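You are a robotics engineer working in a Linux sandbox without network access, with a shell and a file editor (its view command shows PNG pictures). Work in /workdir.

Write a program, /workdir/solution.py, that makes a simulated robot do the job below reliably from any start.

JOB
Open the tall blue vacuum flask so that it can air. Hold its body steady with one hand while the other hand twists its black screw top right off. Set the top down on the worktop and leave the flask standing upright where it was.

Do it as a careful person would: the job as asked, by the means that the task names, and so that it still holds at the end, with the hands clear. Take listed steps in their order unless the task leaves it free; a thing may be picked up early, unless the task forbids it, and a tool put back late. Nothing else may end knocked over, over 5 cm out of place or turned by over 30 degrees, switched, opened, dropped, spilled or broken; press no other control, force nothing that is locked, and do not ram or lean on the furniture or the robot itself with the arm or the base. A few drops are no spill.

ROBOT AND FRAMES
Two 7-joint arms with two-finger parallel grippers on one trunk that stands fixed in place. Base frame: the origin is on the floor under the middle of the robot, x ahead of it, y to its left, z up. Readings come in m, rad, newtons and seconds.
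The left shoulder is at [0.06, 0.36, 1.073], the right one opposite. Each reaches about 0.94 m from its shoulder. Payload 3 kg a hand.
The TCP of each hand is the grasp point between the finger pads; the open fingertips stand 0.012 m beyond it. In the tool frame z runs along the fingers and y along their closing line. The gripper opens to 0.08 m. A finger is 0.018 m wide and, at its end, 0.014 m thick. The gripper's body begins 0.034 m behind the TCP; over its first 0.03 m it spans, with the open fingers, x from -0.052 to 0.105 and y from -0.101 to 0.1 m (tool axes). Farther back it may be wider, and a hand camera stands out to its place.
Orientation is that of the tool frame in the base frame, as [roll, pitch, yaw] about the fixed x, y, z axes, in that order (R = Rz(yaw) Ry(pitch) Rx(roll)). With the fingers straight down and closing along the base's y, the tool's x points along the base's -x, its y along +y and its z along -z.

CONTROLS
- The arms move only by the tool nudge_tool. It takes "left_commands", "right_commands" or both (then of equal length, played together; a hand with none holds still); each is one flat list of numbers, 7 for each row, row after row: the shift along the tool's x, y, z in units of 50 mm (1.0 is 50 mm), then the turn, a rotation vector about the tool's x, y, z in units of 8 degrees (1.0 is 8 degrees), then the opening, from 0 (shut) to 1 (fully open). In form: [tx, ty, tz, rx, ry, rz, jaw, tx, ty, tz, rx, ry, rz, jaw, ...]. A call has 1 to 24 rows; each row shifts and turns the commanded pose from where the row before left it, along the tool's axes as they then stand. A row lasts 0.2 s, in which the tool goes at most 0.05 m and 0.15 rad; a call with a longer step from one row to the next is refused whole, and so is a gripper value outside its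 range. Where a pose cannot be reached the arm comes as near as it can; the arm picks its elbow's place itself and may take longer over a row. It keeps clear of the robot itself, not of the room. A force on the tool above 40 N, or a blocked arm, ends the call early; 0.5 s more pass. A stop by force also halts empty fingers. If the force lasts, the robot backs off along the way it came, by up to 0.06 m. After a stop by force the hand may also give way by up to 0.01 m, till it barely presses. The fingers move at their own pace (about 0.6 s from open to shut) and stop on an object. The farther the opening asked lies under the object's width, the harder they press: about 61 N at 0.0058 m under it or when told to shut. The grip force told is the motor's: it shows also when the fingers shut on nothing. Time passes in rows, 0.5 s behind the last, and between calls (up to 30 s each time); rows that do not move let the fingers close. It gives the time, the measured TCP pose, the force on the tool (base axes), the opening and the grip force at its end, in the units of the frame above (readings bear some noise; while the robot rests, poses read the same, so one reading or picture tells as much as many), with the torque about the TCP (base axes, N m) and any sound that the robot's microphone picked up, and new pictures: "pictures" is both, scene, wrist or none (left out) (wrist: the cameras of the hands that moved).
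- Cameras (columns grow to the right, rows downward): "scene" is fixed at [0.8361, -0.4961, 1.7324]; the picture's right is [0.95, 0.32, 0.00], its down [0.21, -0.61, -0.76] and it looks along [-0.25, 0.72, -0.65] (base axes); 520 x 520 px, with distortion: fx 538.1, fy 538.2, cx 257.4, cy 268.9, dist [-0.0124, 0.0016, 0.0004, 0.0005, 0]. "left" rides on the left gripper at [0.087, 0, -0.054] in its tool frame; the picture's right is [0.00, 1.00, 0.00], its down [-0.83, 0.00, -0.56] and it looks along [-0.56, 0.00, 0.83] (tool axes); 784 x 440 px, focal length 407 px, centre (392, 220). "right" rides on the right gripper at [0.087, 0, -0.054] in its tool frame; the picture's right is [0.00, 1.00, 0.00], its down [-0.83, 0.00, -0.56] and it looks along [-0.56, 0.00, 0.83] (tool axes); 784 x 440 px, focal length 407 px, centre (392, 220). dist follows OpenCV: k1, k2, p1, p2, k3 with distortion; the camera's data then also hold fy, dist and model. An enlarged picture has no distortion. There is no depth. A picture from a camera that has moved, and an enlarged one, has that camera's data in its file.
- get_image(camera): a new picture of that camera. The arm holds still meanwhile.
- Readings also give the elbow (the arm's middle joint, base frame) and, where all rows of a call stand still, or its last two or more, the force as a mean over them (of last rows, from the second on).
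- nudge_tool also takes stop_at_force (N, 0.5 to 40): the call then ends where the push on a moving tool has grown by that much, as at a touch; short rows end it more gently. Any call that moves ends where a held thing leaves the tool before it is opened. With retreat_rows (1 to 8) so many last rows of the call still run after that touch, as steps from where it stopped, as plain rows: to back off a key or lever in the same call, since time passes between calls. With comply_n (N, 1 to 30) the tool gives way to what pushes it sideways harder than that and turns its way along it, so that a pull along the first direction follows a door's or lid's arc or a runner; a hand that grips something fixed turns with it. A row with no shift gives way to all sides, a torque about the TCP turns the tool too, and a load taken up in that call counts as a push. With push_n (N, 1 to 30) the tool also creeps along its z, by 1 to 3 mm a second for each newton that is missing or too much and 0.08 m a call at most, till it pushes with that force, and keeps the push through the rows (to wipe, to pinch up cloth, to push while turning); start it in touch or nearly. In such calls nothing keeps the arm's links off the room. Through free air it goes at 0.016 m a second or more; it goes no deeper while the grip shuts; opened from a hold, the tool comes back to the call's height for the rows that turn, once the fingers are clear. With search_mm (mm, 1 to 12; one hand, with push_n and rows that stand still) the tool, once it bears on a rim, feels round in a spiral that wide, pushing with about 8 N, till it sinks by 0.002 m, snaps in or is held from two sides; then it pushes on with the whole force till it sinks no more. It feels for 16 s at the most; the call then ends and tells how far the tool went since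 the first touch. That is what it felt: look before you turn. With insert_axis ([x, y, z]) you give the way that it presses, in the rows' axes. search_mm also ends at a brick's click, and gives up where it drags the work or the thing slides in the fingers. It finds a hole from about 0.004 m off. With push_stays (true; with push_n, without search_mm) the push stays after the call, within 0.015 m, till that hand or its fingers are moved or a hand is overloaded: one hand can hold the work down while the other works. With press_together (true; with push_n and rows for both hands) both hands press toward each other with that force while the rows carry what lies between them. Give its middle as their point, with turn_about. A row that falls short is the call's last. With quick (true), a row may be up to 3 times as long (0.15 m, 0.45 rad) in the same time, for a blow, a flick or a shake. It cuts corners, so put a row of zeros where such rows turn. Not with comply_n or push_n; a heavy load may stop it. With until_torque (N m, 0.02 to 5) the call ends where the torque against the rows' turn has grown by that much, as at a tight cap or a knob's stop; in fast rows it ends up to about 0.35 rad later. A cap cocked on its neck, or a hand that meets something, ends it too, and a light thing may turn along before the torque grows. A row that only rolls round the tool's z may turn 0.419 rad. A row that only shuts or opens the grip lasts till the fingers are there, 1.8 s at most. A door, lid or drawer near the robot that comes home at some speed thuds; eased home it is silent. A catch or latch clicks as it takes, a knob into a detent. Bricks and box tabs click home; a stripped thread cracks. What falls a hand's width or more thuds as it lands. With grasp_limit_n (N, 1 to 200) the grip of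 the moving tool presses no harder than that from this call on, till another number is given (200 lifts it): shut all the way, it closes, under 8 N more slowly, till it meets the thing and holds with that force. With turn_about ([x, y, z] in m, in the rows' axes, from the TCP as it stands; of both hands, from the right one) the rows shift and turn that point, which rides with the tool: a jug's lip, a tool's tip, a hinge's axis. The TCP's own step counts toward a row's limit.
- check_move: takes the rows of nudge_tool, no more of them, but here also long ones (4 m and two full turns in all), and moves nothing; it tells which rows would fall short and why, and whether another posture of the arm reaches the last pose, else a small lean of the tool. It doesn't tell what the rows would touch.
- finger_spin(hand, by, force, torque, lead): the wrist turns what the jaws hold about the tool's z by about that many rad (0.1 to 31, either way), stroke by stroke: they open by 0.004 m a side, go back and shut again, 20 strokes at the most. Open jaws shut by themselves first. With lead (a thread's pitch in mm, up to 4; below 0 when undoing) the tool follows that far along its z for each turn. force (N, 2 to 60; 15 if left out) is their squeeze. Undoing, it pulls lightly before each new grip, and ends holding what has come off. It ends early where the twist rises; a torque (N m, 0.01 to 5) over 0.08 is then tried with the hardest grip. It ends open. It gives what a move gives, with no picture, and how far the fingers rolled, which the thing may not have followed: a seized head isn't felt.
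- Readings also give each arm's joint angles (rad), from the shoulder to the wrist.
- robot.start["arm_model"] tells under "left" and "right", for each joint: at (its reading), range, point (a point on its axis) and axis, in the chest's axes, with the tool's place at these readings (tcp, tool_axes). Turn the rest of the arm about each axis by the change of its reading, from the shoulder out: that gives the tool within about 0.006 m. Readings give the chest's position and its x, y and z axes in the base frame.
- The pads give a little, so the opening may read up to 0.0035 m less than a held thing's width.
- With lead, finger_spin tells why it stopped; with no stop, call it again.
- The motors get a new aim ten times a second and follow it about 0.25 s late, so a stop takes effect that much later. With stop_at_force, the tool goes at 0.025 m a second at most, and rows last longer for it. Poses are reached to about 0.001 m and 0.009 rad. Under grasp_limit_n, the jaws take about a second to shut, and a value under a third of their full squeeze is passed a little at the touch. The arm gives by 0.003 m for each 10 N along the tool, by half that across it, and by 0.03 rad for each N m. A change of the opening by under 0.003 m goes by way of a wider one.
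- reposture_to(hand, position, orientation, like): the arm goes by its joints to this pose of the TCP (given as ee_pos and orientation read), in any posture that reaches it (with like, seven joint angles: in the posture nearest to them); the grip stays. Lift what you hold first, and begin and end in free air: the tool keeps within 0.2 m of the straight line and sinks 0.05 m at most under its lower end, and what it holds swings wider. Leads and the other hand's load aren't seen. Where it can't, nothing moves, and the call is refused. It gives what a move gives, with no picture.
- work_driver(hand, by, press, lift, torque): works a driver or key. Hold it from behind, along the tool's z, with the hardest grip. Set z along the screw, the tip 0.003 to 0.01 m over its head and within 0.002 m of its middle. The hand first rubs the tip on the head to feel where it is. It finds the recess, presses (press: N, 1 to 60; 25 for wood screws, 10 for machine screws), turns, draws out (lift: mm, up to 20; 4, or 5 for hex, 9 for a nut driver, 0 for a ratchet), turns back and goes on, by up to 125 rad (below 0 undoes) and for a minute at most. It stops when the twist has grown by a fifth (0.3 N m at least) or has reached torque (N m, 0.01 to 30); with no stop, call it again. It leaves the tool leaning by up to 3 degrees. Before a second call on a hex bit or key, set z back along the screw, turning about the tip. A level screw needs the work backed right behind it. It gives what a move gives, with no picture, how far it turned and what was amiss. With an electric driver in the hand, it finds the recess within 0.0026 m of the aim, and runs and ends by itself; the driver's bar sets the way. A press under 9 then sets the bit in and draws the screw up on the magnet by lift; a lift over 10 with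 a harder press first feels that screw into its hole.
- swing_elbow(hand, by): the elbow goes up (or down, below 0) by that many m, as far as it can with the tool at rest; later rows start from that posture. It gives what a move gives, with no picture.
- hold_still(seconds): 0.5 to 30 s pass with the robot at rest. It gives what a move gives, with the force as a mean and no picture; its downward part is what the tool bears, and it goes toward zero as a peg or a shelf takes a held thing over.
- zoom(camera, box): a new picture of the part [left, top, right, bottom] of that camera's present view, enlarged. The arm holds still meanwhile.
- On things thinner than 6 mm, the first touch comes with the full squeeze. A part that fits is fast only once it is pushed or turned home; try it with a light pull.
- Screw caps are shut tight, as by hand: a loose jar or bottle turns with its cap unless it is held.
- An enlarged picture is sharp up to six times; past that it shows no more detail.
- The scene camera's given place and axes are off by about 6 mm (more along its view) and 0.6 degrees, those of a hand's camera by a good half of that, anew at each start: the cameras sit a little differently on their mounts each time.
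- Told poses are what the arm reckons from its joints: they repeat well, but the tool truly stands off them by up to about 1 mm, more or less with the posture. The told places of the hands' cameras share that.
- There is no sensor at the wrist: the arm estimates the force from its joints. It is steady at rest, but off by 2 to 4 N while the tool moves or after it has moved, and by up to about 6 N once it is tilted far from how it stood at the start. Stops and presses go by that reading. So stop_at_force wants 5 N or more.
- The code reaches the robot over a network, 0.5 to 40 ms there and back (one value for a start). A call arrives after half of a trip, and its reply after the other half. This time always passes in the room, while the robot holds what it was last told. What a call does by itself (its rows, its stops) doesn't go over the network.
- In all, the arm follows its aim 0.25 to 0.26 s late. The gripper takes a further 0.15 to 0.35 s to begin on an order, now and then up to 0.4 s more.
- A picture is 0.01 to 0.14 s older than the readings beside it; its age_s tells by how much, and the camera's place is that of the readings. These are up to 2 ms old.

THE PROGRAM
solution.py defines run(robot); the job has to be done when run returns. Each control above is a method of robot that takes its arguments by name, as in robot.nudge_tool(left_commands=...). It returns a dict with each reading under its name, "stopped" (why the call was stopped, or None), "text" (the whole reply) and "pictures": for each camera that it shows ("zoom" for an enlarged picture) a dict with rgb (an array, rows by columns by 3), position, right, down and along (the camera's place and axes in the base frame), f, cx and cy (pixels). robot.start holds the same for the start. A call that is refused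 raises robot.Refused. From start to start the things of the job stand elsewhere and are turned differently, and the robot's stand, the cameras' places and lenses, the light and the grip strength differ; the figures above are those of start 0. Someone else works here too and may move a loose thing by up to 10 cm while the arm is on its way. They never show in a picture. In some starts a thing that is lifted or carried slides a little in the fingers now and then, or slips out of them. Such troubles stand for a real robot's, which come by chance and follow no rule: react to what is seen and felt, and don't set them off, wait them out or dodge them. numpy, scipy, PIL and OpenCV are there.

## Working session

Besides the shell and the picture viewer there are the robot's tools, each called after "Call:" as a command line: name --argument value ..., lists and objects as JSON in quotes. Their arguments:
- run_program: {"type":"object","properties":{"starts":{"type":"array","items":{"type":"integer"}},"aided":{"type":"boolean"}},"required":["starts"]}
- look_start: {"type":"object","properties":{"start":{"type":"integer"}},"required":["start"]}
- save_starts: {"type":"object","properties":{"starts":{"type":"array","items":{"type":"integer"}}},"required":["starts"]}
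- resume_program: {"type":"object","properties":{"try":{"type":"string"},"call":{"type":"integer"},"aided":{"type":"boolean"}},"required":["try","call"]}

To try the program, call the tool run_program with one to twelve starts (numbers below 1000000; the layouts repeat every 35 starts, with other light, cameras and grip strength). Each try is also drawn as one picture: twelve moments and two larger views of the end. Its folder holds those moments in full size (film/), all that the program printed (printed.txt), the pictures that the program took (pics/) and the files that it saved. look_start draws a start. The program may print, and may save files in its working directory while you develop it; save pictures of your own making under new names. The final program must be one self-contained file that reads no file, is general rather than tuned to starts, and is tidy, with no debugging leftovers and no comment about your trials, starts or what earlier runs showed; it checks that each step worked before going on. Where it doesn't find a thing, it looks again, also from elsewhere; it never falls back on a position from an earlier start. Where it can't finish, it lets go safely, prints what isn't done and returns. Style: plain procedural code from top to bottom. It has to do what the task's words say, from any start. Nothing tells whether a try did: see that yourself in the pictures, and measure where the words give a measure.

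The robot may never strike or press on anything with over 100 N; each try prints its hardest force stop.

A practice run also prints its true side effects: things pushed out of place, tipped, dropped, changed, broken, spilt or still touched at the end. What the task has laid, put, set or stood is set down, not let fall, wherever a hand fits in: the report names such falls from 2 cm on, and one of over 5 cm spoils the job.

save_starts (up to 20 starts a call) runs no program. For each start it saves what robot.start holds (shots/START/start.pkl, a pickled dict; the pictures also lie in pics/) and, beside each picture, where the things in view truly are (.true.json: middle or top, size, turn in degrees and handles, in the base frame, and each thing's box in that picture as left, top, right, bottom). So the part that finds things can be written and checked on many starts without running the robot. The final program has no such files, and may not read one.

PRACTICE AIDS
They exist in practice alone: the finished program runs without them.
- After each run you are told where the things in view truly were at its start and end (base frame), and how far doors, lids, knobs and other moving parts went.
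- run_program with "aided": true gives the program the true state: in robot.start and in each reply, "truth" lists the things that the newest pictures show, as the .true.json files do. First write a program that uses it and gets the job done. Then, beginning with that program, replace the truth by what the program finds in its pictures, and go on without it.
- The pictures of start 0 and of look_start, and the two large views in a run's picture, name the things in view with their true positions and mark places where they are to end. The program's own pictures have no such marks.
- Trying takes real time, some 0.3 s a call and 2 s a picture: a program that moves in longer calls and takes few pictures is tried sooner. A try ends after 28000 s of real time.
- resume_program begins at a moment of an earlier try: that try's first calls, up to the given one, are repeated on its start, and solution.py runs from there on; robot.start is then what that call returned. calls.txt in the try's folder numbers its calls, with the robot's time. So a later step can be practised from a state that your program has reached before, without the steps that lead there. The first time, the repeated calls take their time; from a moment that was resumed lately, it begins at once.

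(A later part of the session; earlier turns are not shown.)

View /workdir/dev/m0.png

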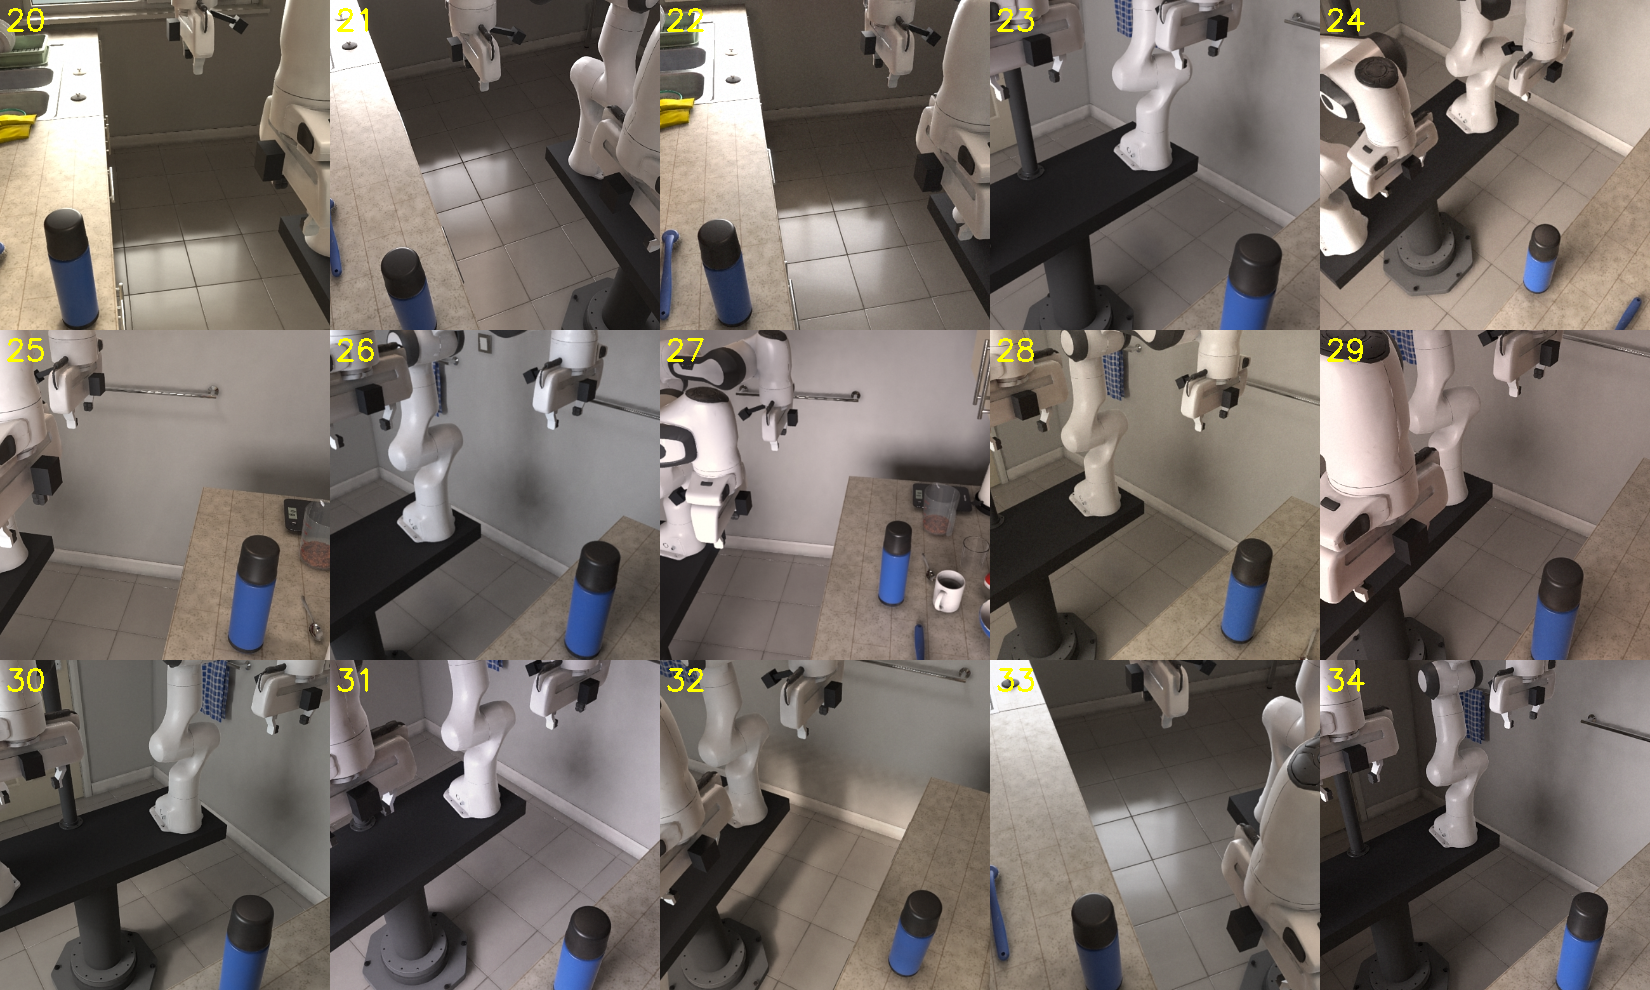

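```bash
cd /workdir; cat > dev/kin.py <<'E'
import numpy as np,pickle
from scipy.spatial.transform import Rotation as Rot
from scipy.optimize import least_squares
S=pickle.load(open('/workdir/shots/0/start.pkl','rb'))
CH=np.array(S['chest position'])
def rod(a,t):
    K=np.array([[0,-a[2],a[1]],[a[2],0,-a[0]],[-a[1],a[0],0]])
    return np.eye(3)+np.sin(t)*K+(1-np.cos(t))*K@K
def fk(h,q):
    m=S['arm_model'][h];R=np.eye(3);t=CH.copy();P=[];A=[]
    for p,a,q0,qi in zip(np.array(m['point']),np.array(m['axis']),m['at'],q):
        a=a/np.linalg.norm(a);P.append(R@p+t);A.append(R@a)
        r=rod(a,qi-q0);t=t+R@(p-r@p);R=R@r
    return R@np.array(m['tcp'])+t,R@np.array(m['tool_axes']).T,np.array(P),np.array(A)
def ik(h,p,R,q,it=80,pull=0.0,mg=0.03):
    lim=np.array(S['arm_model'][h]['range']);q=np.array(q,float);q0=q.copy();lo=lim[:,0]+mg;hi=lim[:,1]-mg;lo[3]=0.55
    for i in range(it):
        t,r,P,A=fk(h,q)
        e=np.r_[p-t,0.3*Rot.from_matrix(R@r.T).as_rotvec()]
        if np.linalg.norm(e)<2e-4:break
        J=np.vstack([np.cross(A,t-P).T,0.3*A.T])
        d=J.T@np.linalg.solve(J@J.T+1e-4*np.eye(6),e)
        q=np.clip(q+d*min(1,0.3/np.abs(d).max()),lo,hi)
    return q,np.linalg.norm(e)
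def frame(yaw,pitch,up=1):
    z=np.array([np.cos(yaw)*np.cos(pitch),np.sin(yaw)*np.cos(pitch),-np.sin(pitch)])
    y=-up*np.array([-np.sin(yaw),np.cos(yaw),0])
    return np.c_[np.cross(y,z),y,z]
E
cat > dev/e1.py <<'E'
from kin import *
np.set_printoptions(precision=2,suppress=True,linewidth=150)
rng=np.random.default_rng(0)
for c in ([.89,.069],[.69,.005]):
  c=np.array(c)
  for h,z,pit,ups in (('right',0.99,0,(1,-1)),('left',1.145,30,(1,))):
    sh=np.array([.06,.36 if h=='left' else -.36]);b=np.arctan2(*(c-sh)[::-1])
    for up in ups:
      for dy in (-40,-20,0,20,40):
        R=frame(b+np.radians(dy),np.radians(pit),up);p=np.r_[c,z]-0.006*R[:,2]
        for q5 in (-1.5,0,1.5):
          for q7 in (-2.8,-0.8,1.2):
            q,e=ik(h,p,R,[abs(b),.8,0,1.2,q5,.4,q7])
            if e<1e-3:
              P=fk(h,q)[2];print(c,h,up,dy,q,'el',P[3],'wr',P[4]);break
E
cd dev; python3 e1.py
```

```text
[0.89 0.07] right 1 -20 [ 0.51  1.2  -0.04  0.72 -2.28  0.5  -0.76] el [ 0.34 -0.2   1.11] wr [ 0.69 -0.02  1.05]
[0.89 0.07] right 1 -20 [ 0.85  1.47 -1.25  0.67 -1.21  0.15 -0.67] el [ 0.33 -0.17  1.08] wr [ 0.69 -0.01  1.06]
[0.89 0.07] right 1 20 [0.07 1.55 1.46 0.71 0.93 0.08 0.74] el [ 0.37 -0.26  1.07] wr [ 0.7  -0.05  1.06]
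[0.89 0.07] right 1 20 [0.33 1.24 0.34 0.69 2.07 0.42 0.7 ] el [ 0.36 -0.23  1.1 ] wr [ 0.7  -0.05  1.06]
[0.89 0.07] right -1 20 [ 0.13  1.42  1.08  0.65  1.41  0.2  -2.5 ] el [ 0.37 -0.25  1.08] wr [ 0.71 -0.05  1.06]
[0.89 0.07] right -1 20 [ 0.34  1.23  0.29  0.69  2.1   0.43 -2.44] el [ 0.36 -0.23  1.1 ] wr [ 0.7  -0.05  1.06]
[0.89 0.07] left 1 -40 [-0.15  0.91  0.76  1.03  0.31  0.61  2.05] el [0.35 0.35 1.22] wr [0.72 0.21 1.22]
[0.89 0.07] left 1 -40 [0.06 0.82 0.34 1.   0.75 0.7  1.88] el [0.34 0.31 1.23] wr [0.72 0.2  1.23]
[0.89 0.07] left 1 -40 [ 0.39  0.82 -0.27  0.96  1.24  0.87  1.77] el [0.33 0.27 1.23] wr [0.72 0.19 1.24]
[0.89 0.07] left 1 -20 [-0.27  0.94  0.92  1.22 -0.49  0.27 -3.41] el [0.35 0.37 1.22] wr [0.7  0.19 1.18]
[0.89 0.07] left 1 -20 [-0.17  0.85  0.75  1.25 -0.14  0.23 -3.62] el [0.34 0.35 1.24] wr [0.69 0.18 1.18]
[0.89 0.07] left 1 -20 [-0.17  0.85  0.75  1.25 -0.14  0.23 -3.62] el [0.34 0.35 1.24] wr [0.69 0.18 1.18]
[0.89 0.07] left 1 0 [ 0.01  0.76  0.42  1.23 -0.78  0.18 -2.62] el [0.33 0.32 1.25] wr [0.69 0.18 1.19]
[0.89 0.07] left 1 0 [ 0.29  0.71  0.05  1.29 -0.11  0.1  -3.06] el [0.32 0.28 1.26] wr [0.68 0.15 1.18]
[0.89 0.07] left 1 0 [ 0.61  0.75 -0.34  1.25  0.67  0.16 -3.6 ] el [0.3  0.23 1.25] wr [0.67 0.11 1.18]
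[0.89 0.07] left 1 20 [ 0.24  0.72  0.15  1.16 -1.06  0.42 -2.02] el [0.32 0.28 1.26] wr [0.69 0.15 1.22]
[0.89 0.07] left 1 20 [ 0.69  0.76 -0.52  1.24 -0.3   0.24 -2.39] el [0.3  0.22 1.25] wr [0.67 0.13 1.2 ]
[0.89 0.07] left 1 20 [ 0.89  0.89 -0.82  1.24  0.29  0.24 -2.76] el [0.28 0.18 1.23] wr [0.66 0.1  1.18]
[0.89 0.07] left 1 40 [ 0.38  0.81  0.08  0.97 -1.1   0.81 -1.8 ] el [0.32 0.25 1.23] wr [0.68 0.08 1.23]
[0.89 0.07] left 1 40 [ 0.81  0.91 -0.73  1.03 -0.35  0.62 -2.03] el [0.3  0.19 1.22] wr [0.67 0.07 1.22]
[0.89 0.07] left 1 40 [ 0.96  1.05 -1.06  1.04  0.11  0.6  -2.24] el [0.29 0.16 1.19] wr [0.67 0.06 1.2 ]
[0.69 0.01] right 1 -40 [ 0.74  0.53 -0.04  1.9  -2.12  1.14 -0.57] el [ 0.23 -0.21  1.3 ] wr [ 0.47 -0.01  1.06]
[0.69 0.01] right 1 -40 [ 1.62  0.99 -1.15  1.85 -1.67  0.54 -0.37] el [ 0.12 -0.07  1.22] wr [0.47 0.01 1.07]
[0.69 0.01] right 1 -20 [ 0.5   0.46  0.12  2.01 -2.62  0.99 -0.37] el [ 0.24 -0.25  1.32] wr [ 0.49 -0.06  1.07]
[0.69 0.01] right 1 20 [0.03 0.51 0.43 1.98 2.54 0.87 0.19] el [ 0.28 -0.32  1.31] wr [ 0.54 -0.15  1.08]
[0.69 0.01] right 1 40 [-0.5   1.66  1.38  1.31 -2.72 -0.45 -2.06] el [ 0.37 -0.44  1.03] wr [ 0.69 -0.22  0.95]
[0.69 0.01] right 1 40 [-0.68  1.29  1.39  1.85  1.4   0.26  0.38] el [ 0.35 -0.49  1.15] wr [ 0.59 -0.18  1.07]
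[0.69 0.01] right 1 40 [0.12 0.55 0.24 1.89 2.06 1.06 0.54] el [ 0.29 -0.31  1.3 ] wr [ 0.58 -0.18  1.07]
[0.69 0.01] right -1 -40 [-0.33  1.13  1.22  1.99 -2.79  1.67  2.05] el [ 0.37 -0.38  1.18] wr [ 0.47 -0.04  1.03]
[0.69 0.01] right -1 -40 [ 1.51  1.47 -1.11  1.41  2.08 -0.55 -0.62] el [ 0.15 -0.05  1.07] wr [0.49 0.09 0.92]
[0.69 0.01] right -1 -40 [ 1.55  1.68 -1.42  1.3   2.83 -0.45 -1.16] el [ 0.15 -0.05  1.03] wr [0.49 0.12 0.95]
[0.69 0.01] right -1 -20 [ 1.    0.5  -0.41  1.98 -2.54  0.88 -3.34] el [ 0.21 -0.19  1.31] wr [ 0.48 -0.05  1.08]
[0.69 0.01] right -1 20 [-0.62  1.09  1.25  1.87  2.45  0.46 -3.57] el [ 0.34 -0.47  1.2 ] wr [ 0.58 -0.18  1.07]
[0.69 0.01] right -1 20 [ 0.11  0.49  0.35  1.98  2.55  0.89 -2.92] el [ 0.27 -0.31  1.32] wr [ 0.54 -0.15  1.08]
[0.69 0.01] right -1 40 [-0.5   1.68  1.42  1.3  -2.83 -0.45  1.16] el [ 0.37 -0.44  1.03] wr [ 0.69 -0.22  0.95]
[0.69 0.01] right -1 40 [-0.43  0.79  0.93  1.86  1.82  0.73 -2.73] el [ 0.32 -0.41  1.26] wr [ 0.58 -0.18  1.07]
[0.69 0.01] right -1 40 [ 0.1   0.55  0.28  1.89  2.05  1.05 -2.61] el [ 0.29 -0.32  1.3 ] wr [ 0.58 -0.18  1.07]
[0.69 0.01] left 1 -40 [-0.77  1.06  1.51  1.88 -0.68  0.36 -3.62] el [0.32 0.5  1.22] wr [0.57 0.2  1.18]
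[0.69 0.01] left 1 -40 [-0.77  1.06  1.51  1.88 -0.68  0.36 -3.62] el [0.32 0.5  1.22] wr [0.57 0.2  1.18]
[0.69 0.01] left 1 -40 [ 0.57  0.23 -0.16  1.81  1.34  0.72  1.44] el [0.2  0.29 1.36] wr [0.55 0.14 1.26]
[0.69 0.01] left 1 -20 [-0.65  0.6   1.2   1.98 -0.67 -0.02 -3.13] el [0.27 0.42 1.32] wr [0.54 0.18 1.18]
[0.69 0.01] left 1 -20 [-0.61  0.51  1.21  2.03 -0.09 -0.05 -3.62] el [0.25 0.4  1.33] wr [0.51 0.15 1.18]
[0.69 0.01] left 1 -20 [-0.61  0.51  1.21  2.03 -0.09 -0.05 -3.62] el [0.25 0.4  1.33] wr [0.51 0.15 1.18]
[0.69 0.01] left 1 0 [ 0.29  0.25  0.08  1.89 -1.22 -0.12 -2.01] el [0.21 0.31 1.36] wr [0.55 0.17 1.22]
[0.69 0.01] left 1 0 [ 0.52  0.22 -0.04  2.06 -0.16 -0.19 -2.99] el [0.19 0.29 1.36] wr [0.5  0.13 1.18]
[0.69 0.01] left 1 0 [ 0.49  0.23  0.11  2.03  0.5  -0.18 -3.62] el [0.19 0.28 1.36] wr [0.48 0.08 1.18]
[0.69 0.01] left 1 20 [ 0.48  0.2  -0.01  1.87 -1.42  0.27 -1.56] el [0.19 0.29 1.37] wr [0.52 0.12 1.25]
[0.69 0.01] left 1 20 [ 1.56  0.44 -1.2   1.99 -0.58 -0.03 -2.11] el [0.14 0.2  1.35] wr [0.5  0.11 1.21]
[0.69 0.01] left 1 20 [ 1.65  0.53 -1.2   2.02  0.25 -0.05 -2.8 ] el [0.12 0.17 1.33] wr [0.47 0.07 1.18]
[0.69 0.01] left 1 40 [ 0.61  0.23 -0.01  1.81 -1.3   0.69 -1.45] el [0.19 0.27 1.36] wr [0.5  0.06 1.26]
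[0.69 0.01] left 1 40 [ 1.64  0.5  -1.23  1.88 -0.71  0.37 -1.72] el [0.13 0.18 1.34] wr [0.49 0.06 1.24]
[0.69 0.01] left 1 40 [ 1.77  0.78 -1.41  1.92 -0.02  0.27 -2.19] el [0.09 0.12 1.29] wr [0.47 0.04 1.21]
```

```bash
cd /workdir; cat > dev/lib.py <<'E'
import numpy as np, cv2, pickle
from scipy.spatial.transform import Rotation as Rot
np.set_printoptions(precision=4,suppress=True,linewidth=170)
def rod(a,t):
    K=np.array([[0,-a[2],a[1]],[a[2],0,-a[0]],[-a[1],a[0],0]])
    return np.eye(3)+np.sin(t)*K+(1-np.cos(t))*K@K
def fk(S,h,q):
    m=S['arm_model'][h];R=np.eye(3);t=np.array(S['chest position']);P=[];A=[]
    for p,a,q0,qi in zip(np.array(m['point']),np.array(m['axis']),m['at'],q):
        a=a/np.linalg.norm(a);P.append(R@p+t);A.append(R@a)
        r=rod(a,qi-q0);t=t+R@(p-r@p);R=R@r
    return R@np.array(m['tcp'])+t,R@np.array(m['tool_axes']).T,np.array(P),np.array(A)
def ik(S,h,p,R,q,it=80,mg=0.05):
    lim=np.array(S['arm_model'][h]['range']);q=np.array(q,float);lo=lim[:,0]+mg;hi=lim[:,1]-mg;lo[3]=0.55
    for i in range(it):
        t,r,P,A=fk(S,h,q)
        e=np.r_[p-t,0.3*Rot.from_matrix(R@r.T).as_rotvec()]
        if np.linalg.norm(e)<2e-4:break
        J=np.vstack([np.cross(A,t-P).T,0.3*A.T])
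        d=J.T@np.linalg.solve(J@J.T+1e-4*np.eye(6),e)
        q=np.clip(q+d*min(1,0.3/np.abs(d).max()),lo,hi)
    return q,np.linalg.norm(e)
def frame(yaw,pitch,up=1):
    z=np.array([np.cos(yaw)*np.cos(pitch),np.sin(yaw)*np.cos(pitch),-np.sin(pitch)])
    y=-up*np.array([-np.sin(yaw),np.cos(yaw),0])
    return np.c_[np.cross(y,z),y,z]
ST={}
def pose(h): return np.array(ST[h+'_ee_pos']),Rot.from_euler('xyz',ST[h+'_orientation']).as_matrix()
def rows_to(p,R,way,jaw,step=0.03,turn=0.12):
    rows=[]
    for p1,R1 in way:
        rv=Rot.from_matrix(R.T@R1).as_rotvec();d=p1-p
        n=max(1,int(np.ceil(max(np.linalg.norm(d)/step,np.linalg.norm(rv)/turn))))
        for i in range(n):
            rows.append([*(R.T@d/n/0.05),*(rv/n/np.radians(8)),jaw]);R=R@Rot.from_rotvec(rv/n).as_matrix()
        p=p1
    return rows
def flat(rows): return [float(x) for r in rows for x in r]
def show(tag,h):
    print(tag,h,'t',ST['clock'],'stop',ST['stopped'],ST[h+'_ee_pos'],ST[h+'_orientation'],'F',ST[h+'_ft_force'],'T',ST[h+'_torque'],'w',ST[h+'_gripper_width'],ST[h+'_finger_force'],'q',ST[h+'_joint angles'])
def move(robot,h,way,jaw,step=0.03,turn=0.12,tag='mv',frm=None,**k):
    rows=rows_to(*(frm or pose(h)),way,jaw,step,turn)
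    for i in range(0,len(rows),24):
        r=robot.nudge_tool(**{h+'_commands':flat(rows[i:i+24])},**k);ST.update(r)
        if r['stopped']:break
    p,R=pose(h);show(tag,h);print('    err',(p-way[-1][0])*1000,Rot.from_matrix(way[-1][1].T@R).as_rotvec());return r
def repo(robot,h,p,R,like):
    r=robot.reposture_to(hand=h,position=[float(x) for x in p],orientation=[float(x) for x in Rot.from_matrix(R).as_euler('xyz')],like=[float(x) for x in like]);ST.update(r);show('repo',h);print('    like',like);return r
N=[0]
def snap(robot,cam,tag,box=None):
    r=robot.get_image(camera=cam) if box is None else robot.zoom(camera=cam,box=box)
    N[0]+=1
    pickle.dump({'st':{k:v for k,v in ST.items() if k!='pictures'},'r':r},open(f'snap_{N[0]:02d}_{cam}_{tag}.pkl','wb'));return r
def proj(pic,P):
    d=np.asarray(P)-pic['position'];z=d@pic['along']
    return np.stack([pic['cx']+pic['f']*(d@pic['right'])/z,pic['cy']+pic['f']*(d@pic['down'])/z],-1)
def zoomat(robot,P,half,tag):
    u=proj(robot.start['pictures']['scene'],P);u=np.clip(u,half,520-half)
    return snap(robot,'scene',tag,[int(u[0]-half),int(u[1]-half),int(u[0]+half),int(u[1]+half)])
E
cat > dev/x1.py <<'E'
def run(robot):
    S=robot.start;ST.update(S);print(S['truth'])
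    tr=S['truth'];tr=tr['things'] if isinstance(tr,dict) else tr
    c=np.array([t for t in tr if t['name']=='vacuum flask'][0]['centre'][:2])
    tw,ho,sg=('left','right',1) if c[1]>0 else ('right','left',-1)
    bt=np.arctan2(c[1]-sg*.36,c[0]-.06);bh=np.arctan2(c[1]+sg*.36,c[0]-.06)
    Rh=frame(bh+sg*np.radians(22),0.03);ph=np.r_[c,0.985]-0.007*Rh[:,2]
    q,e=ik(S,ho,ph,Rh,[.25,.9,.3,1.2,2.05,.7,.6]);print(q,e)
    pre=ph-0.12*Rh[:,2]
    q,e=ik(S,ho,pre,Rh,q);print(q,e)
    hi=pre-0.08*Rh[:,2]+[0,0,0.1]
    q,e=ik(S,ho,hi,Rh,q);print(q,e)
    pit=np.radians(35)
    Rt=frame(bt+sg*np.radians(20),pit);ct=np.r_[c,1.145];pt=ct-0.006*Rt[:,2]
    qt,e=ik(S,tw,pt-0.15*Rt[:,2],Rt,[.4,.4,0,1.6,-1.,.4,-2.]);print(qt,e)
    repo(robot,tw,pt-0.15*Rt[:,2],Rt,qt)
    snap(robot,tw,'far')
    print(repo(robot,ho,hi,Rh,q)['text'])
    snap(robot,ho,'far')
    move(robot,ho,[(pre,Rh)],1);snap(robot,ho,'pre')
    move(robot,ho,[(ph-0.06*Rh[:,2],Rh)],1);snap(robot,ho,'near')
    print(robot.check_move(**{ho+'_commands':flat(rows_to(*pose(ho),[(ph+0.02*Rh[:,2],Rh)],1,0.005))})['text'])
    move(robot,ho,[(ph,Rh)],1,0.01);snap(robot,ho,'at')
    print(move(robot,ho,[(ph,Rh)],0,tag='close')['text'])
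    print(snap(robot,'scene','held')['truth'])
    move(robot,tw,[(pt-0.06*Rt[:,2],Rt)],1);snap(robot,tw,'near')
    zoomat(robot,np.r_[c,1.13],50,'cap')
    move(robot,tw,[(pt,Rt)],1,0.01);snap(robot,tw,'at')
    print(zoomat(robot,np.r_[c,1.13],90,'cap')['truth'])
    def arc(a0,a1,dz=0):
        out=[]
        for a in np.linspace(a0,a1,int(abs(a1-a0)/5)+1)[1:]:
            R=frame(bt+np.radians(a),pit);out.append((ct-0.006*R[:,2],R))
        return out
    for a in (-100,100):
        print(robot.check_move(**{tw+'_commands':flat(rows_to(*pose(tw),arc(sg*20,sg*20+a),1))})['text'])
    move(robot,tw,arc(sg*20,sg*20-25),1)
    for k in range(4):
        move(robot,tw,[pose(tw)],0,tag='close');show('   ',ho)
        move(robot,tw,arc(sg*20-25,sg*20-15),0,tag='turn');show('   ',ho)
        move(robot,tw,arc(sg*20-15,sg*20+25),0,tag='turn');show('   ',ho)
        print(snap(robot,'scene','held')['truth'])
        move(robot,tw,[pose(tw)],1,tag='open')
        move(robot,tw,arc(sg*20+25,sg*20-25),1,tag='back')
E
cat dev/lib.py dev/x1.py > solution.py
```

```text
(no output)
```

Call:
run_program --starts '[0]' --aided true

```text
start 0: the program ran to its end; ended at 54 s after 46 calls; force stops 0; side effects: flask is still touched; flask/cap is still touched; picture: runs/003_start0/film.png
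truly, at the start (base frame, m): vacuum flask middle [0.89, 0.069, 1.026], turned 121.0 degrees; flask cup middle [0.89, 0.069, 1.132], turned 121.0 degrees
truly, at the end (base frame, m): vacuum flask middle [0.891, 0.071, 1.027], turned 126.0 degrees; flask cup middle [0.891, 0.072, 1.134], turned -58.0 degrees; mug middle [1.06, 0.08, 0.947], turned -120.0 degrees; teaspoon middle [1.02, 0.24, 0.907], turned -80.0 degrees; dish brush middle [0.99, -0.13, 0.92], turned -90.0 degrees; dial middle [1.21, 0.16, 0.948], turned to 0.0 degrees (shut 0.0, open 355.0); cereal bowl middle [1.215, 0.0, 0.934], turned -90.0 degrees; kitchen timer middle [1.21, 0.16, 0.917], turned -90.0 degrees; tumbler middle [1.16, 0.27, 0.946], turned -90.0 degrees; measuring jug middle [1.065, 0.45, 0.972], turned -70.0 degrees
truly, parts that move: pan cupboard drawer slides from 0 (shut) to 595 (open) mm: 0 at the start, 0 to 0 on the way, 0 at the end; dial turns from 0 (shut) to 355 (open) degrees: 0 at the start, 0 to 0 on the way, 0 at the end
6, 0.251, 0.689, 2.025, 0.452, 0.805]
turn left t 50.1 stop None [0.8855, 0.0669, 1.1494] [3.138, -0.958, 0.447] F [-0.4, 1.2, 0.6] T [0.29, -0.14, -0.06] w 0.0719 60.9 q [0.494, 0.899, -0.106, 0.789, -0.799, 0.934, -1.923]
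    err [-0.0705  0.0298  0.9585] [-0.0046 -0.0019  0.0007]
    right t 50.1 stop None [0.8859, 0.064, 0.9847] [-3.051, -1.546, 0.772] F [-0.3, -2.1, -1.7] T [0.08, -0.25, -0.04] w 0.0726 55.9 q [0.354, 1.237, 0.253, 0.688, 2.026, 0.452, 0.803]
[{'name': 'vacuum flask', 'centre': [0.891, 0.071, 1.027], 'size': [0.076, 0.076, 0.253], 'yaw': 126.0, 'tilt': 0, 'foot_top_z': [0.9, 1.153]}, {'name': 'flask cup', 'centre': [0.891, 0.07, 1.134], 'size': [0.074, 0.072, 0.066], 'yaw': -57.0, 'tilt': 0, 'foot_top_z': [1.101, 1.167]}, {'name': 'mug', 'centre': [1.06, 0.08, 0.947], 'size': [0.116, 0.078, 0.095], 'yaw': -120.0, 'tilt': 0, 'foot_top_z': [0.9, 0.995], 'handles': [[1.033, 0.034, 0.955]]}, {'name': 'teaspoon', 'centre': [1.02, 0.24, 0.907], 'size': [0.14, 0.029, 0.014], 'yaw': -80.0, 'tilt': 0, 'foot_top_z': [0.9, 0.914], 'handles': [[1.017, 0.259, 0.907]]}, {'name': 'dish brush', 'centre': [0.99, -0.13, 0.92], 'size': [0.25, 0.05, 0.039], 'yaw': -90.0, 'tilt': 0, 'foot_top_z': [0.9, 0.939], 'handles': [[0.989, -0.065, 0.913]]}, {'name': 'dial', 'centre': [1.21, 0.16, 0.948], 'moves': 'turns', 'axis': [0.0, 0.0, -1.0], 'pivot': [1.21, 0.16, 0.939], 'now': 0.0, 'shut_open': [0.0, 355.0]}, {'name': 'cereal bowl', 'centre': [1.215, 0.0, 0.934], 'size': [0.15, 0.148, 0.068], 'yaw': -90.0, 'tilt': 0, 'foot_top_z': [0.9, 0.968]}, {'name': 'kitchen timer', 'centre': [1.21, 0.16, 0.917], 'size': [0.062, 0.062, 0.034], 'yaw': -90.0, 'tilt': 0, 'foot_top_z': [0.9, 0.934]}, {'name': 'tumbler', 'centre': [1.16, 0.27, 0.946], 'size': [0.08, 0.078, 0.092], 'yaw': -90.0, 'tilt': 0, 'foot_top_z': [0.9, 0.992]}, {'name': 'measuring jug', 'centre': [1.065, 0.45, 0.972], 'size': [0.173, 0.12, 0.145], 'yaw': -70.0, 'tilt': 0, 'foot_top_z': [0.9, 1.045], 'handles': [[1.092, 0.374, 0.98]]}]
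open left t 51.1 stop None [0.8855, 0.0656, 1.1473] [3.14, -0.96, 0.445] F [0.1, -1.2, -1.1] T [0.26, 0.03, 0.06] w 0.0801 0.0 q [0.496, 0.902, -0.108, 0.789, -0.801, 0.932, -1.92]
    err [ 0.  -1.3 -2.1] [0.0004 0.002  0.0012]
back left t 53.6 stop None [0.8849, 0.0711, 1.1494] [-3.138, -0.965, -0.424] F [0.6, -3.1, -0.5] T [0.36, -0.05, -0.12] w 0.0801 0.0 q [-0.037, 0.777, 0.52, 1.216, -0.553, 0.281, -2.941]
    err [-0.6213  0.0758  0.9585] [ 0.004   0.0051 -0.0003]
```

```bash
cd /workdir/runs/003_start0; ls . pics film; cut -c1-420 printed.txt | head -150; cat calls.txt | cut -c1-100 | head -20
```

```text
.:
calls.txt
film
film.png
pics
printed.txt
snap_01_left_far.pkl
snap_02_right_far.pkl
snap_03_right_pre.pkl
snap_04_right_near.pkl
snap_05_right_at.pkl
snap_06_scene_held.pkl
snap_07_left_near.pkl
snap_08_scene_cap.pkl
snap_09_left_at.pkl
snap_10_scene_cap.pkl
snap_11_scene_held.pkl
snap_12_scene_held.pkl
snap_13_scene_held.pkl
snap_14_scene_held.pkl
solution.py

film:
00_0s.png
01_8s.png
02_14s.png
03_14s.png
04_20s.png
05_24s.png
06_32s.png
07_38s.png
08_42s.png
09_47s.png
10_50s.png
11_54s.png

pics:
000_left.json
000_left.png
000_right.json
000_right.png
000_scene.json
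000_scene.png
002_left.json
002_left.png
005_right.json
005_right.png
007_right.json
007_right.png
009_right.json
009_right.png
012_right.json
012_right.png
015_scene.json
015_scene.png
017_left.json
017_left.png
018_zoom.json
018_zoom.png
020_left.json
020_left.png
021_zoom.json
021_zoom.png
029_scene.json
029_scene.png
036_scene.json
036_scene.png
043_scene.json
043_scene.png
050_scene.json
050_scene.png
[{'name': 'vacuum flask', 'centre': [0.89, 0.069, 1.026], 'size': [0.076, 0.076, 0.253], 'yaw': 121.0, 'tilt': 0, 'foot_top_z': [0.9, 1.153]}, {'name': 'flask cup', 'centre': [0.89, 0.069, 1.132], 'size': [0.074, 0.072, 0.066], 'yaw': 121.0, 'tilt': 0, 'foot_top_z': [1.099, 1.165]}]
[0.3656 1.2231 0.2212 0.7038 2.0532 0.4579 0.8029] 1.7550166716893227e-05
[0.0586 0.7574 0.3659 1.5334 2.2952 0.7007 0.4104] 0.00013366646319070655
[-0.0797  0.3956  0.4077  1.8488  2.2484  0.7329  0.547 ] 5.707848860466364e-06
[ 0.3587  0.2586  0.0594  1.6292 -0.8467  0.4837 -2.1126] 0.00011216519402541991
repo left t 3.9 stop None [0.7622, 0.0677, 1.2339] [-3.134, -0.958, 0.002] F [0.5, -0.4, -1.9] T [0.14, -0.08, -0.12] w 0.0801 0.2 q [0.34, 0.26, 0.08, 1.628, -0.852, 0.485, -2.117]
    like [ 0.3587  0.2586  0.0594  1.6292 -0.8467  0.4837 -2.1126]
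repo right t 7.7 stop None [0.7549, -0.088, 1.0905] [3.06, -1.541, 0.944] F [-1.4, 1.2, -1.1] T [-0.08, -0.05, 0.09] w 0.0801 0.1 q [-0.051, 0.393, 0.374, 1.852, 2.251, 0.744, 0.552]
    like [-0.0797  0.3956  0.4077  1.8488  2.2484  0.7329  0.547 ]
clock: 7.7
left_ee_pos: [0.7621, 0.0678, 1.2344]
left_orientation: [-3.138, -0.958, 0.005]
left_ft_force: [-0.2, -1.1, -1.4]
left_torque: [0.23, -0.29, -0.12]
left_gripper_width: 0.0801
left_finger_force: 0.1
left_joint angles: [0.34, 0.26, 0.08, 1.628, -0.852, 0.485, -2.115]
left_elbow: [0.209, 0.2999, 1.3571]
right_ee_pos: [0.7549, -0.088, 1.0905]
right_orientation: [3.06, -1.541, 0.944]
right_ft_force: [-1.4, 1.2, -1.1]
right_torque: [-0.08, -0.05, 0.09]
right_gripper_width: 0.0801
right_finger_force: 0.1
right_joint angles: [-0.051, 0.393, 0.374, 1.852, 2.251, 0.744, 0.552]
right_elbow: [0.2531, -0.34, 1.3362]
chest position: [-0.0, -0.0001, 1.0728]
chest axes: [[1.0, 0.0, 0.0001], [0.0, 1.0, 0.0], [-0.0001, 0.0, 1.0]]
mv right t 9.2 stop None [0.8069, -0.0269, 0.99] [-3.004, -1.546, 0.721] F [-0.7, 0.6, -3.1] T [-0.09, -0.23, -0.15] w 0.0801 0.0 q [0.07, 0.754, 0.351, 1.534, 2.307, 0.709, 0.414]
    err [-0.3762  0.3874  1.1906] [-0.0024  0.0054  0.0035]
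mv right t 10.4 stop None [0.846, 0.0174, 0.9857] [-3.117, -1.536, 0.839] F [-1.0, 0.1, -0.3] T [-0.1, 0.0, 0.12] w 0.0801 0.1 q [0.18, 0.934, 0.332, 1.222, 2.227, 0.585, 0.513]
    err [-0.3583 -0.8027 -1.3097] [ 0.0026 -0.0048  0.0008]
right hand would fall short: row 16, 17 (row 16: the arm is stretched; short by 0.005 m and 0.0 rad; no clear posture reaches the last pose from here)
mv right t 12.4 stop None [0.8861, 0.0636, 0.9859] [3.061, -1.539, 0.939] F [-2.2, -2.3, 1.0] T [-0.31, -0.13, 0.06] w 0.0801 0.2 q [0.361, 1.234, 0.244, 0.686, 2.028, 0.443, 0.806]
    err [ 0.6596 -0.0928  0.69  ] [-0.0027 -0.0017 -0.0025]
close right t 13.9 stop None [0.886, 0.0642, 0.9847] [3.067, -1.541, 0.936] F [-2.2, 1.8, -2.3] T [-0.13, -0.14, -0.19] w 0.0735 61.3 q [0.36, 1.236, 0.244, 0.686, 2.025, 0.449, 0.808]
    err [ 0.5596  0.5072 -0.51  ] [ 0.0004  0.0003 -0.0022]
clock: 13.9
left_ee_pos: [0.7622, 0.0675, 1.2343]
left_orientation: [-3.138, -0.958, 0.005]
left_ft_force: [0.6, -1.3, -0.9]
left_torque: [0.34, -0.12, -0.11]
left_gripper_width: 0.0801
left_finger_force: 0.0
left_joint angles: [0.34, 0.26, 0.08, 1.628, -0.852, 0.487, -2.115]
left_elbow: [0.209, 0.2999, 1.3571]
right_ee_pos: [0.886, 0.0642, 0.9847]
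right_orientation: [3.067, -1.541, 0.936]
right_ft_force: [-2.2, 1.8, -2.3]
right_torque: [-0.13, -0.14, -0.19]
right_gripper_width: 0.0735
right_finger_force: 61.3
right_joint angles: [0.36, 1.236, 0.244, 0.686, 2.025, 0.449, 0.808]
right_elbow: [0.3568, -0.227, 1.101]
right joints allow a turn about the tool's z of: [1.222, -4.538]
chest position: [0.0001, -0.0001, 1.0728]
chest axes: [[1.0, 0.0, 0.0], [0.0, 1.0, 0.0], [0.0, 0.0, 1.0]]
[{'name': 'vacuum flask', 'centre': [0.889, 0.07, 1.026], 'size': [0.076, 0.076, 0.253], 'yaw': 121.0, 'tilt': 0, 'foot_top_z': [0.9, 1.153]}, {'name': 'flask cup', 'centre': [0.889, 0.07, 1.132], 'size': [0.074, 0.072, 0.066], 'yaw': 121.0, 'tilt': 0, 'foot_top_z': [1.099, 1.165]}, {'name': 'mug', 'centre': [1.06, 0.08, 0.947], 'size': [0.116, 0.078, 0.095], 'yaw': -120.0, 'tilt': 0, 'foot_top_z': [0.9, 0.995], 'han
mv left t 15.3 stop None [0.8358, 0.0687, 1.1826] [3.137, -0.963, 0.022] F [0.8, -1.5, -0.2] T [0.33, 0.03, -0.05] w 0.0801 0.1 q [0.321, 0.518, 0.061, 1.379, -0.852, 0.454, -2.133]
    err [-0.1398  0.3409 -0.256 ] [ 0.0037  0.0031 -0.0058]
mv left t 17.1 stop None [0.8851, 0.0682, 1.1487] [-3.142, -0.959, 0.01] F [-0.7, -0.5, 1.1] T [0.09, -0.11, -0.12] w 0.0801 0.0 q [0.295, 0.726, 0.084, 1.136, -0.801, 0.471, -2.227]
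    err [ 0.0146 -0.7417  0.2585] [-0.0019 -0.0009  0.0011]
[{'name': 'vacuum flask', 'centre': [0.889, 0.07, 1.026], 'size': [0.076, 0.076, 0.253], 'yaw': 121.0, 'tilt': 0, 'foot_top_z': [0.9, 1.153]}, {'name': 'flask cup', 'centre': [0.889, 0.07, 1.132], 'size': [0.074, 0.072, 0.066], 'yaw': 121.0, 'tilt': 0, 'foot_top_z': [1.099, 1.165]}, {'name': 'mug', 'centre': [1.06, 0.08, 0.947], 'size': [0.116, 0.078, 0.095], 'yaw': -120.0, 'tilt': 0, 'foot_top_z': [0.9, 0.995], 'han
left hand would fall short: row 13, 14, 15, 16, 17, 18, 19, 20 (row 13: joint 7 at its end (1 is at the shoulder); short by 0.0 m and 0.07 rad; no clear posture reaches the last pose from here)
left hand would fall short: row 7, 8, 9, 10, 11, 12, 13, 14, 15, 16, 17, 18, 19, 20 (row 7: the arm is stretched; short by 0.001 m and 0.07 rad; no clear posture reaches the last pose from here)
mv left t 18.8 stop None [0.8852, 0.0708, 1.1482] [3.14, -0.958, -0.421] F [-0.1, -1.4, -1.2] T [0.26, -0.27, -0.05] w 0.0801 0.1 q [-0.049, 0.787, 0.545, 1.21, -0.576, 0.295, -2.932]
    err [-0.3213 -0.2242 -0.2415] [ 0.0013 -0.0019 -0.002 ]
close left t 20.4 stop None [0.885, 0.0713, 1.1481] [-3.141, -0.958, -0.422] F [1.1, -1.3, -1.7] T [0.19, -0.21, -0.12] w 0.0726 60.7 q [-0.051, 0.784, 0.545, 1.213, -0.578, 0.295, -2.932]
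    err [-0.2  0.5 -0.1] [ 0.0014 -0.      0.0006]
    right t 20.4 stop None [0.8861, 0.0642, 0.9847] [3.085, -1.543, 0.918] F [-2.2, -0.2, -1.1] T [-0.11, -0.19, 0.03] w 0.0735 61.1 q [0.358, 1.237, 0.248, 0.684, 2.028, 0.45, 0.803]
turn left t 21.3 stop None [0.8848, 0.0697, 1.1482] [-3.136, -0.956, -0.292] F [-1.2, -0.4, -1.2] T [0.09, -0.1, -0.56] w 0.0726 60.5 q [0.075, 0.744, 0.36, 1.204, -0.653, 0.309, -2.681]
    err [-0.4378 -0.5157 -0.2415] [-0.0288 -0.0039  0.0242]
    right t 21.3 stop None [0.8856, 0.063, 0.9847] [-3.137, -1.534, 0.888] F [1.4, -1.0, 2.1] T [-0.25, -0.04, 0.43] w 0.0733 58.9 q [0.354, 1.227, 0.232, 0.705, 1.984, 0.482, 0.852]
turn left t 23.9 stop None [0.8861, 0.0682, 1.1487] [3.14, -0.96, 0.485] F [0.3, 0.2, -1.9] T [0.43, 0.19, 0.1] w 0.0726 60.8 q [0.49, 0.939, -0.091, 0.719, -0.813, 0.993, -1.911]
    err [0.5295 1.3298 0.2585] [ 0.0286  0.0001 -0.0211]
    right t 23.9 stop None [0.8863, 0.0638, 0.9845] [2.944, -1.548, 1.059] F [-3.9, -1.2, -1.7] T [-0.04, -0.21, -0.07] w 0.0726 56.0 q [0.356, 1.236, 0.251, 0.688, 2.032, 0.456, 0.792]
[{'name': 'vacuum flask', 'centre': [0.891, 0.071, 1.027], 'size': [0.076, 0.076, 0.253], 'yaw': 126.0, 'tilt': 0, 'foot_top_z': [0.9, 1.153]}, {'name': 'flask cup', 'centre': [0.89, 0.071, 1.133], 'size': [0.074, 0.072, 0.066], 'yaw': 173.0, 'tilt': 0, 'foot_top_z': [1.099, 1.166]}, {'name': 'mug', 'centre': [1.06, 0.08, 0.947], 'size': [0.116, 0.078, 0.095], 'yaw': -120.0, 'tilt': 0, 'foot_top_z': [0.9, 0.995], 'ha
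open left t 24.9 stop None [0.8864, 0.0674, 1.1486] [3.126, -0.958, 0.497] F [0.1, -1.4, -2.2] T [0.33, -0.09, -0.1] w 0.0801 0.1 q [0.49, 0.941, -0.089, 0.716, -0.81, 0.991, -1.906]
    err [ 0.3 -0.8 -0.1] [-0.0042 -0.0019 -0.0069]
back left t 27.6 stop None [0.8857, 0.0707, 1.1492] [-3.135, -0.957, -0.43] F [-0.1, -1.4, -0.1] T [0.26, -0.09, 0.01] w 0.0801 0.0 q [-0.045, 0.785, 0.539, 1.206, -0.567, 0.3, -2.943]
    err [ 0.1787 -0.3242  0.7585] [ 0.0021 -0.0029  0.0032]
close left t 29.2 stop None [0.886, 0.0715, 1.1491] [-3.14, -0.956, -0.426] F [0.3, -0.6, -0.3] T [0.35, -0.07, -0.15] w 0.0726 60.0 q [-0.047, 0.785, 0.541, 1.206, -0.565, 0.3, -2.944]
    err [ 0.3  0.8 -0.1] [-0.0017 -0.001  -0.0023]
    right t 29.2 stop None [0.8861, 0.0639, 0.9846] [3.1, -1.543, 0.902] F [-1.8, -2.1, -0.7] T [-0.11, -0.06, 0.03] w 0.0726 56.3 q [0.356, 1.234, 0.25, 0.689, 2.028, 0.45, 0.801]
turn left t 30.2 stop None [0.8855, 0.0704, 1.1498] [-3.137, -0.96, -0.258] F [1.6, -0.3, 0.7] T [0.32, 0.09, -0.17] w 0.0726 61.0 q [0.108, 0.735, 0.309, 1.201, -0.66, 0.311, -2.628]
    err [0.2622 0.1843 1.3585] [-0.002   0.0001  0.0046]
    right t 30.2 stop None [0.8862, 0.064, 0.9846] [3.049, -1.546, 0.956] F [-3.1, -1.0, -0.5] T [0.08, -0.28, -0.06] w 0.0726 56.3 q [0.356, 1.236, 0.251, 0.689, 2.028, 0.456, 0.798]
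turn left t 32.3 stop None [0.885, 0.0676, 1.1499] [3.136, -0.967, 0.454] F [1.2, 0.1, 3.4] T [0.31, -0.1, 0.01] w 0.0726 60.3 q [0.492, 0.894, -0.101, 0.799, -0.817, 0.932, -1.908]
    err [-0.5705  0.7298  1.4585] [-0.0008  0.0071 -0.0033]
    right t 32.3 stop None [0.886, 0.0641, 0.9846] [2.962, -1.546, 1.044] F [-2.4, -0.3, -0.2] T [-0.04, -0.14, 0.0] w 0.0726 55.5 q [0.356, 1.236, 0.251, 0.689, 2.03, 0.456, 0.794]
[{'name': 'vacuum flask', 'centre': [0.89, 0.071, 1.027], 'size': [0.076, 0.076, 0.253], 'yaw': 126.0, 'tilt': 0, 'foot_top_z': [0.9, 1.154]}, {'name': 'flask cup', 'centre': [0.889, 0.07, 1.133], 'size': [0.074, 0.072, 0.066], 'yaw': -137.0, 'tilt': 0, 'foot_top_z': [1.1, 1.167]}, {'name': 'mug', 'centre': [1.06, 0.08, 0.947], 'size': [0.116, 0.078, 0.095], 'yaw': -120.0, 'tilt': 0, 'foot_top_z': [0.9, 0.995], 'hand
open left t 34.3 stop None [0.8854, 0.0677, 1.1498] [3.138, -0.965, 0.452] F [0.2, -1.3, -1.7] T [0.24, -0.08, -0.09] w 0.0801 0.1 q [0.492, 0.895, -0.099, 0.794, -0.815, 0.934, -1.911]
    err [ 0.4  0.1 -0.1] [ 0.0004 -0.002   0.0011]
back left t 36.9 stop None [0.8844, 0.0688, 1.1464] [3.14, -0.964, -0.422] F [-2.0, -0.8, 0.5] T [0.31, -0.27, -0.12] w 0.0801 0.1 q [-0.04, 0.782, 0.531, 1.22, -0.565, 0.279, -2.934]
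    err [-1.1213 -2.2242 -2.0415] [ 0.0004  0.0041 -0.0014]
close left t 38.3 stop None [0.8844, 0.0706, 1.1469] [3.138, -0.964, -0.421] F [-0.9, 0.2, 1.4] T [0.34, -0.21, -0.15] w 0.0717 60.5 q [-0.044, 0.78, 0.529, 1.222, -0.565, 0.278, -2.932]
    err [0.  1.8 0.5] [-0.0012  0.     -0.0006]
    right t 38.3 stop None [0.8861, 0.0634, 0.9848] [-2.967, -1.539, 0.688] F [-0.7, -2.2, -1.2] T [0.15, 0.02, -0.06] w 0.0726 56.2 q [0.356, 1.232, 0.25, 0.693, 2.023, 0.447, 0.812]
turn left t 39.4 stop None [0.8854, 0.0692, 1.1475] [3.138, -0.958, -0.249] F [-1.4, -0.9, -0.2] T [0.19, -0.12, -0.1] w 0.0717 60.6 q [0.112, 0.737, 0.305, 1.201, -0.654, 0.309, -2.627]
    err [ 0.1622 -1.0157 -0.9415] [-0.0028 -0.0019 -0.0005]
    right t 39.4 stop None [0.8864, 0.0634, 0.9849] [-2.773, -1.539, 0.494] F [-0.4, -2.5, -2.3] T [0.22, 0.16, 0.05] w 0.0726 55.8 q [0.356, 1.234, 0.25, 0.691, 2.021, 0.45, 0.82]
turn left t 41.7 stop None [0.8859, 0.0666, 1.1476] [3.133, -0.963, 0.455] F [-0.8, -0.5, -2.1] T [-0.07, -0.2, -0.01] w 0.0717 60.6 q [0.492, 0.899, -0.099, 0.794, -0.813, 0.932, -1.908]
    err [ 0.3295 -0.2702 -0.8415] [-0.003   0.0031 -0.0039]
    right t 41.7 stop None [0.8861, 0.0639, 0.9848] [-2.846, -1.545, 0.567] F [1.0, -0.6, 0.3] T [0.3, 0.11, 0.26] w 0.0726 55.7 q [0.354, 1.234, 0.253, 0.691, 2.028, 0.454, 0.806]
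[{'name': 'vacuum flask', 'centre': [0.891, 0.071, 1.027], 'size': [0.076, 0.076, 0.253], 'yaw': 126.0, 'tilt': 1, 'foot_top_z': [0.9, 1.154]}, {'name': 'flask cup', 'centre': [0.892, 0.07, 1.134], 'size': [0.074, 0.072, 0.066], 'yaw': -106.0, 'tilt': 1, 'foot_top_z': [1.1, 1.167]}, {'name': 'mug', 'centre': [1.06, 0.08, 0.947], 'size': [0.116, 0.078, 0.095], 'yaw': -120.0, 'tilt': 0, 'foot_top_z': [0.9, 0.995], 'han
open left t 42.9 stop None [0.886, 0.0666, 1.148] [-3.135, -0.965, 0.443] F [0.1, -1.1, -1.1] T [0.01, 0.0, 0.0] w 0.0801 0.1 q [0.492, 0.906, -0.099, 0.782, -0.813, 0.941, -1.916]
    err [0.1 0.  0.4] [0.0053 0.002  0.0068]
back left t 45.4 stop None [0.8844, 0.071, 1.1486] [-3.14, -0.957, -0.422] F [0.4, -2.0, -0.1] T [0.39, -0.11, -0.09] w 0.0801 0.0 q [-0.04, 0.775, 0.527, 1.22, -0.555, 0.29, -2.941]
    err [-1.1213 -0.0242  0.1585] [ 0.0036 -0.0029 -0.0014]
close left t 47.0 stop None [0.885, 0.0716, 1.1488] [-3.141, -0.957, -0.421] F [0.0, -0.9, -0.1] T [0.24, -0.18, -0.05] w 0.0719 61.3 q [-0.04, 0.777, 0.527, 1.216, -0.555, 0.293, -2.939]
    err [0.6 0.6 0.2] [-0.0002 -0.     -0.0006]
    right t 47.0 stop None [0.8859, 0.064, 0.9847] [3.138, -1.543, 0.864] F [-0.9, -3.1, -0.5] T [-0.13, -0.18, 0.26] w 0.0726 56.2 q [0.356, 1.236, 0.251, 0.688, 2.025, 0.449, 0.805]
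turn left t 48.0 stop None [0.8851, 0.0707, 1.1491] [3.138, -0.956, -0.249] F [-0.4, 1.3, 0.9] T [0.47, -0.1, -0.17] w 0.0719 61.2 q [0.112, 0.733, 0.304, 1.204, -0.642, 0.312, -2.637]
    err [-0.1378  0.4843  0.6585] [-0.0028 -0.0039 -0.0006]
    right t 48.0 stop None [0.886, 0.0638, 0.9847] [-3.129, -1.543, 0.85] F [0.6, -2.6, -1.0] T [0.0, -0.22, 0.15] w 0.0726 55.6 q [0.356, 1.236, 0.251, 0.689, 2.025, 0.452, 0.805]
turn left t 50.1 stop None [0.8855, 0.0669, 1.1494] [3.138, -0.958, 0.447] F [-0.4, 1.2, 0.6] T [0.29, -0.14, -0.06] w 0.0719 60.9 q [0.494, 0.899, -0.106, 0.789, -0.799, 0.934, -1.923]
    err [-0.0705  0.0298  0.9585] [-0.0046 -0.0019  0.0007]
    right t 50.1 stop None [0.8859, 0.064, 0.9847] [-3.051, -1.546, 0.772] F [-0.3, -2.1, -1.7] T [0.08, -0.25, -0.04] w 0.0726 55.9 q [0.354, 1.237, 0.253, 0.688, 2.026, 0.452, 0.803]
[{'name': 'vacuum flask', 'centre': [0.891, 0.071, 1.027], 'size': [0.076, 0.076, 0.253], 'yaw': 126.0, 'tilt': 0, 'foot_top_z': [0.9, 1.153]}, {'name': 'flask cup', 'centre': [0.891, 0.07, 1.134], 'size': [0.074, 0.072, 0.066], 'yaw': -57.0, 'tilt': 0, 'foot_top_z': [1.101, 1.167]}, {'name': 'mug', 'centre': [1.06, 0.08, 0.947], 'size': [0.116, 0.078, 0.095], 'yaw': -120.0, 'tilt': 0, 'foot_top_z': [0.9, 0.995], 'ha
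open left t 51.1 stop None [0.8855, 0.0656, 1.1473] [3.14, -0.96, 0.445] F [0.1, -1.2, -1.1] T [0.26, 0.03, 0.06] w 0.0801 0.0 q [0.496, 0.902, -0.108, 0.789, -0.801, 0.932, -1.92]
    err [ 0.  -1.3 -2.1] [0.0004 0.002  0.0012]
back left t 53.6 stop None [0.8849, 0.0711, 1.1494] [-3.138, -0.965, -0.424] F [0.6, -3.1, -0.5] T [0.36, -0.05, -0.12] w 0.0801 0.0 q [-0.037, 0.777, 0.52, 1.216, -0.553, 0.281, -2.941]
    err [-0.6213  0.0758  0.9585] [ 0.004   0.0051 -0.0003]
1 3.9 s reposture_to
2 4.0 s get_image
3 7.7 s reposture_to
4 7.7 s get_image
5 9.2 s nudge_tool
6 9.2 s get_image
7 10.4 s nudge_tool
8 10.4 s get_image
9 10.5 s check_move
10 12.4 s nudge_tool
11 12.4 s get_image
12 13.9 s nudge_tool
13 14.0 s get_image
14 15.3 s nudge_tool
15 15.3 s get_image
16 15.3 s zoom
17 17.1 s nudge_tool
18 17.1 s get_image
19 17.2 s zoom
20 17.2 s check_move
```

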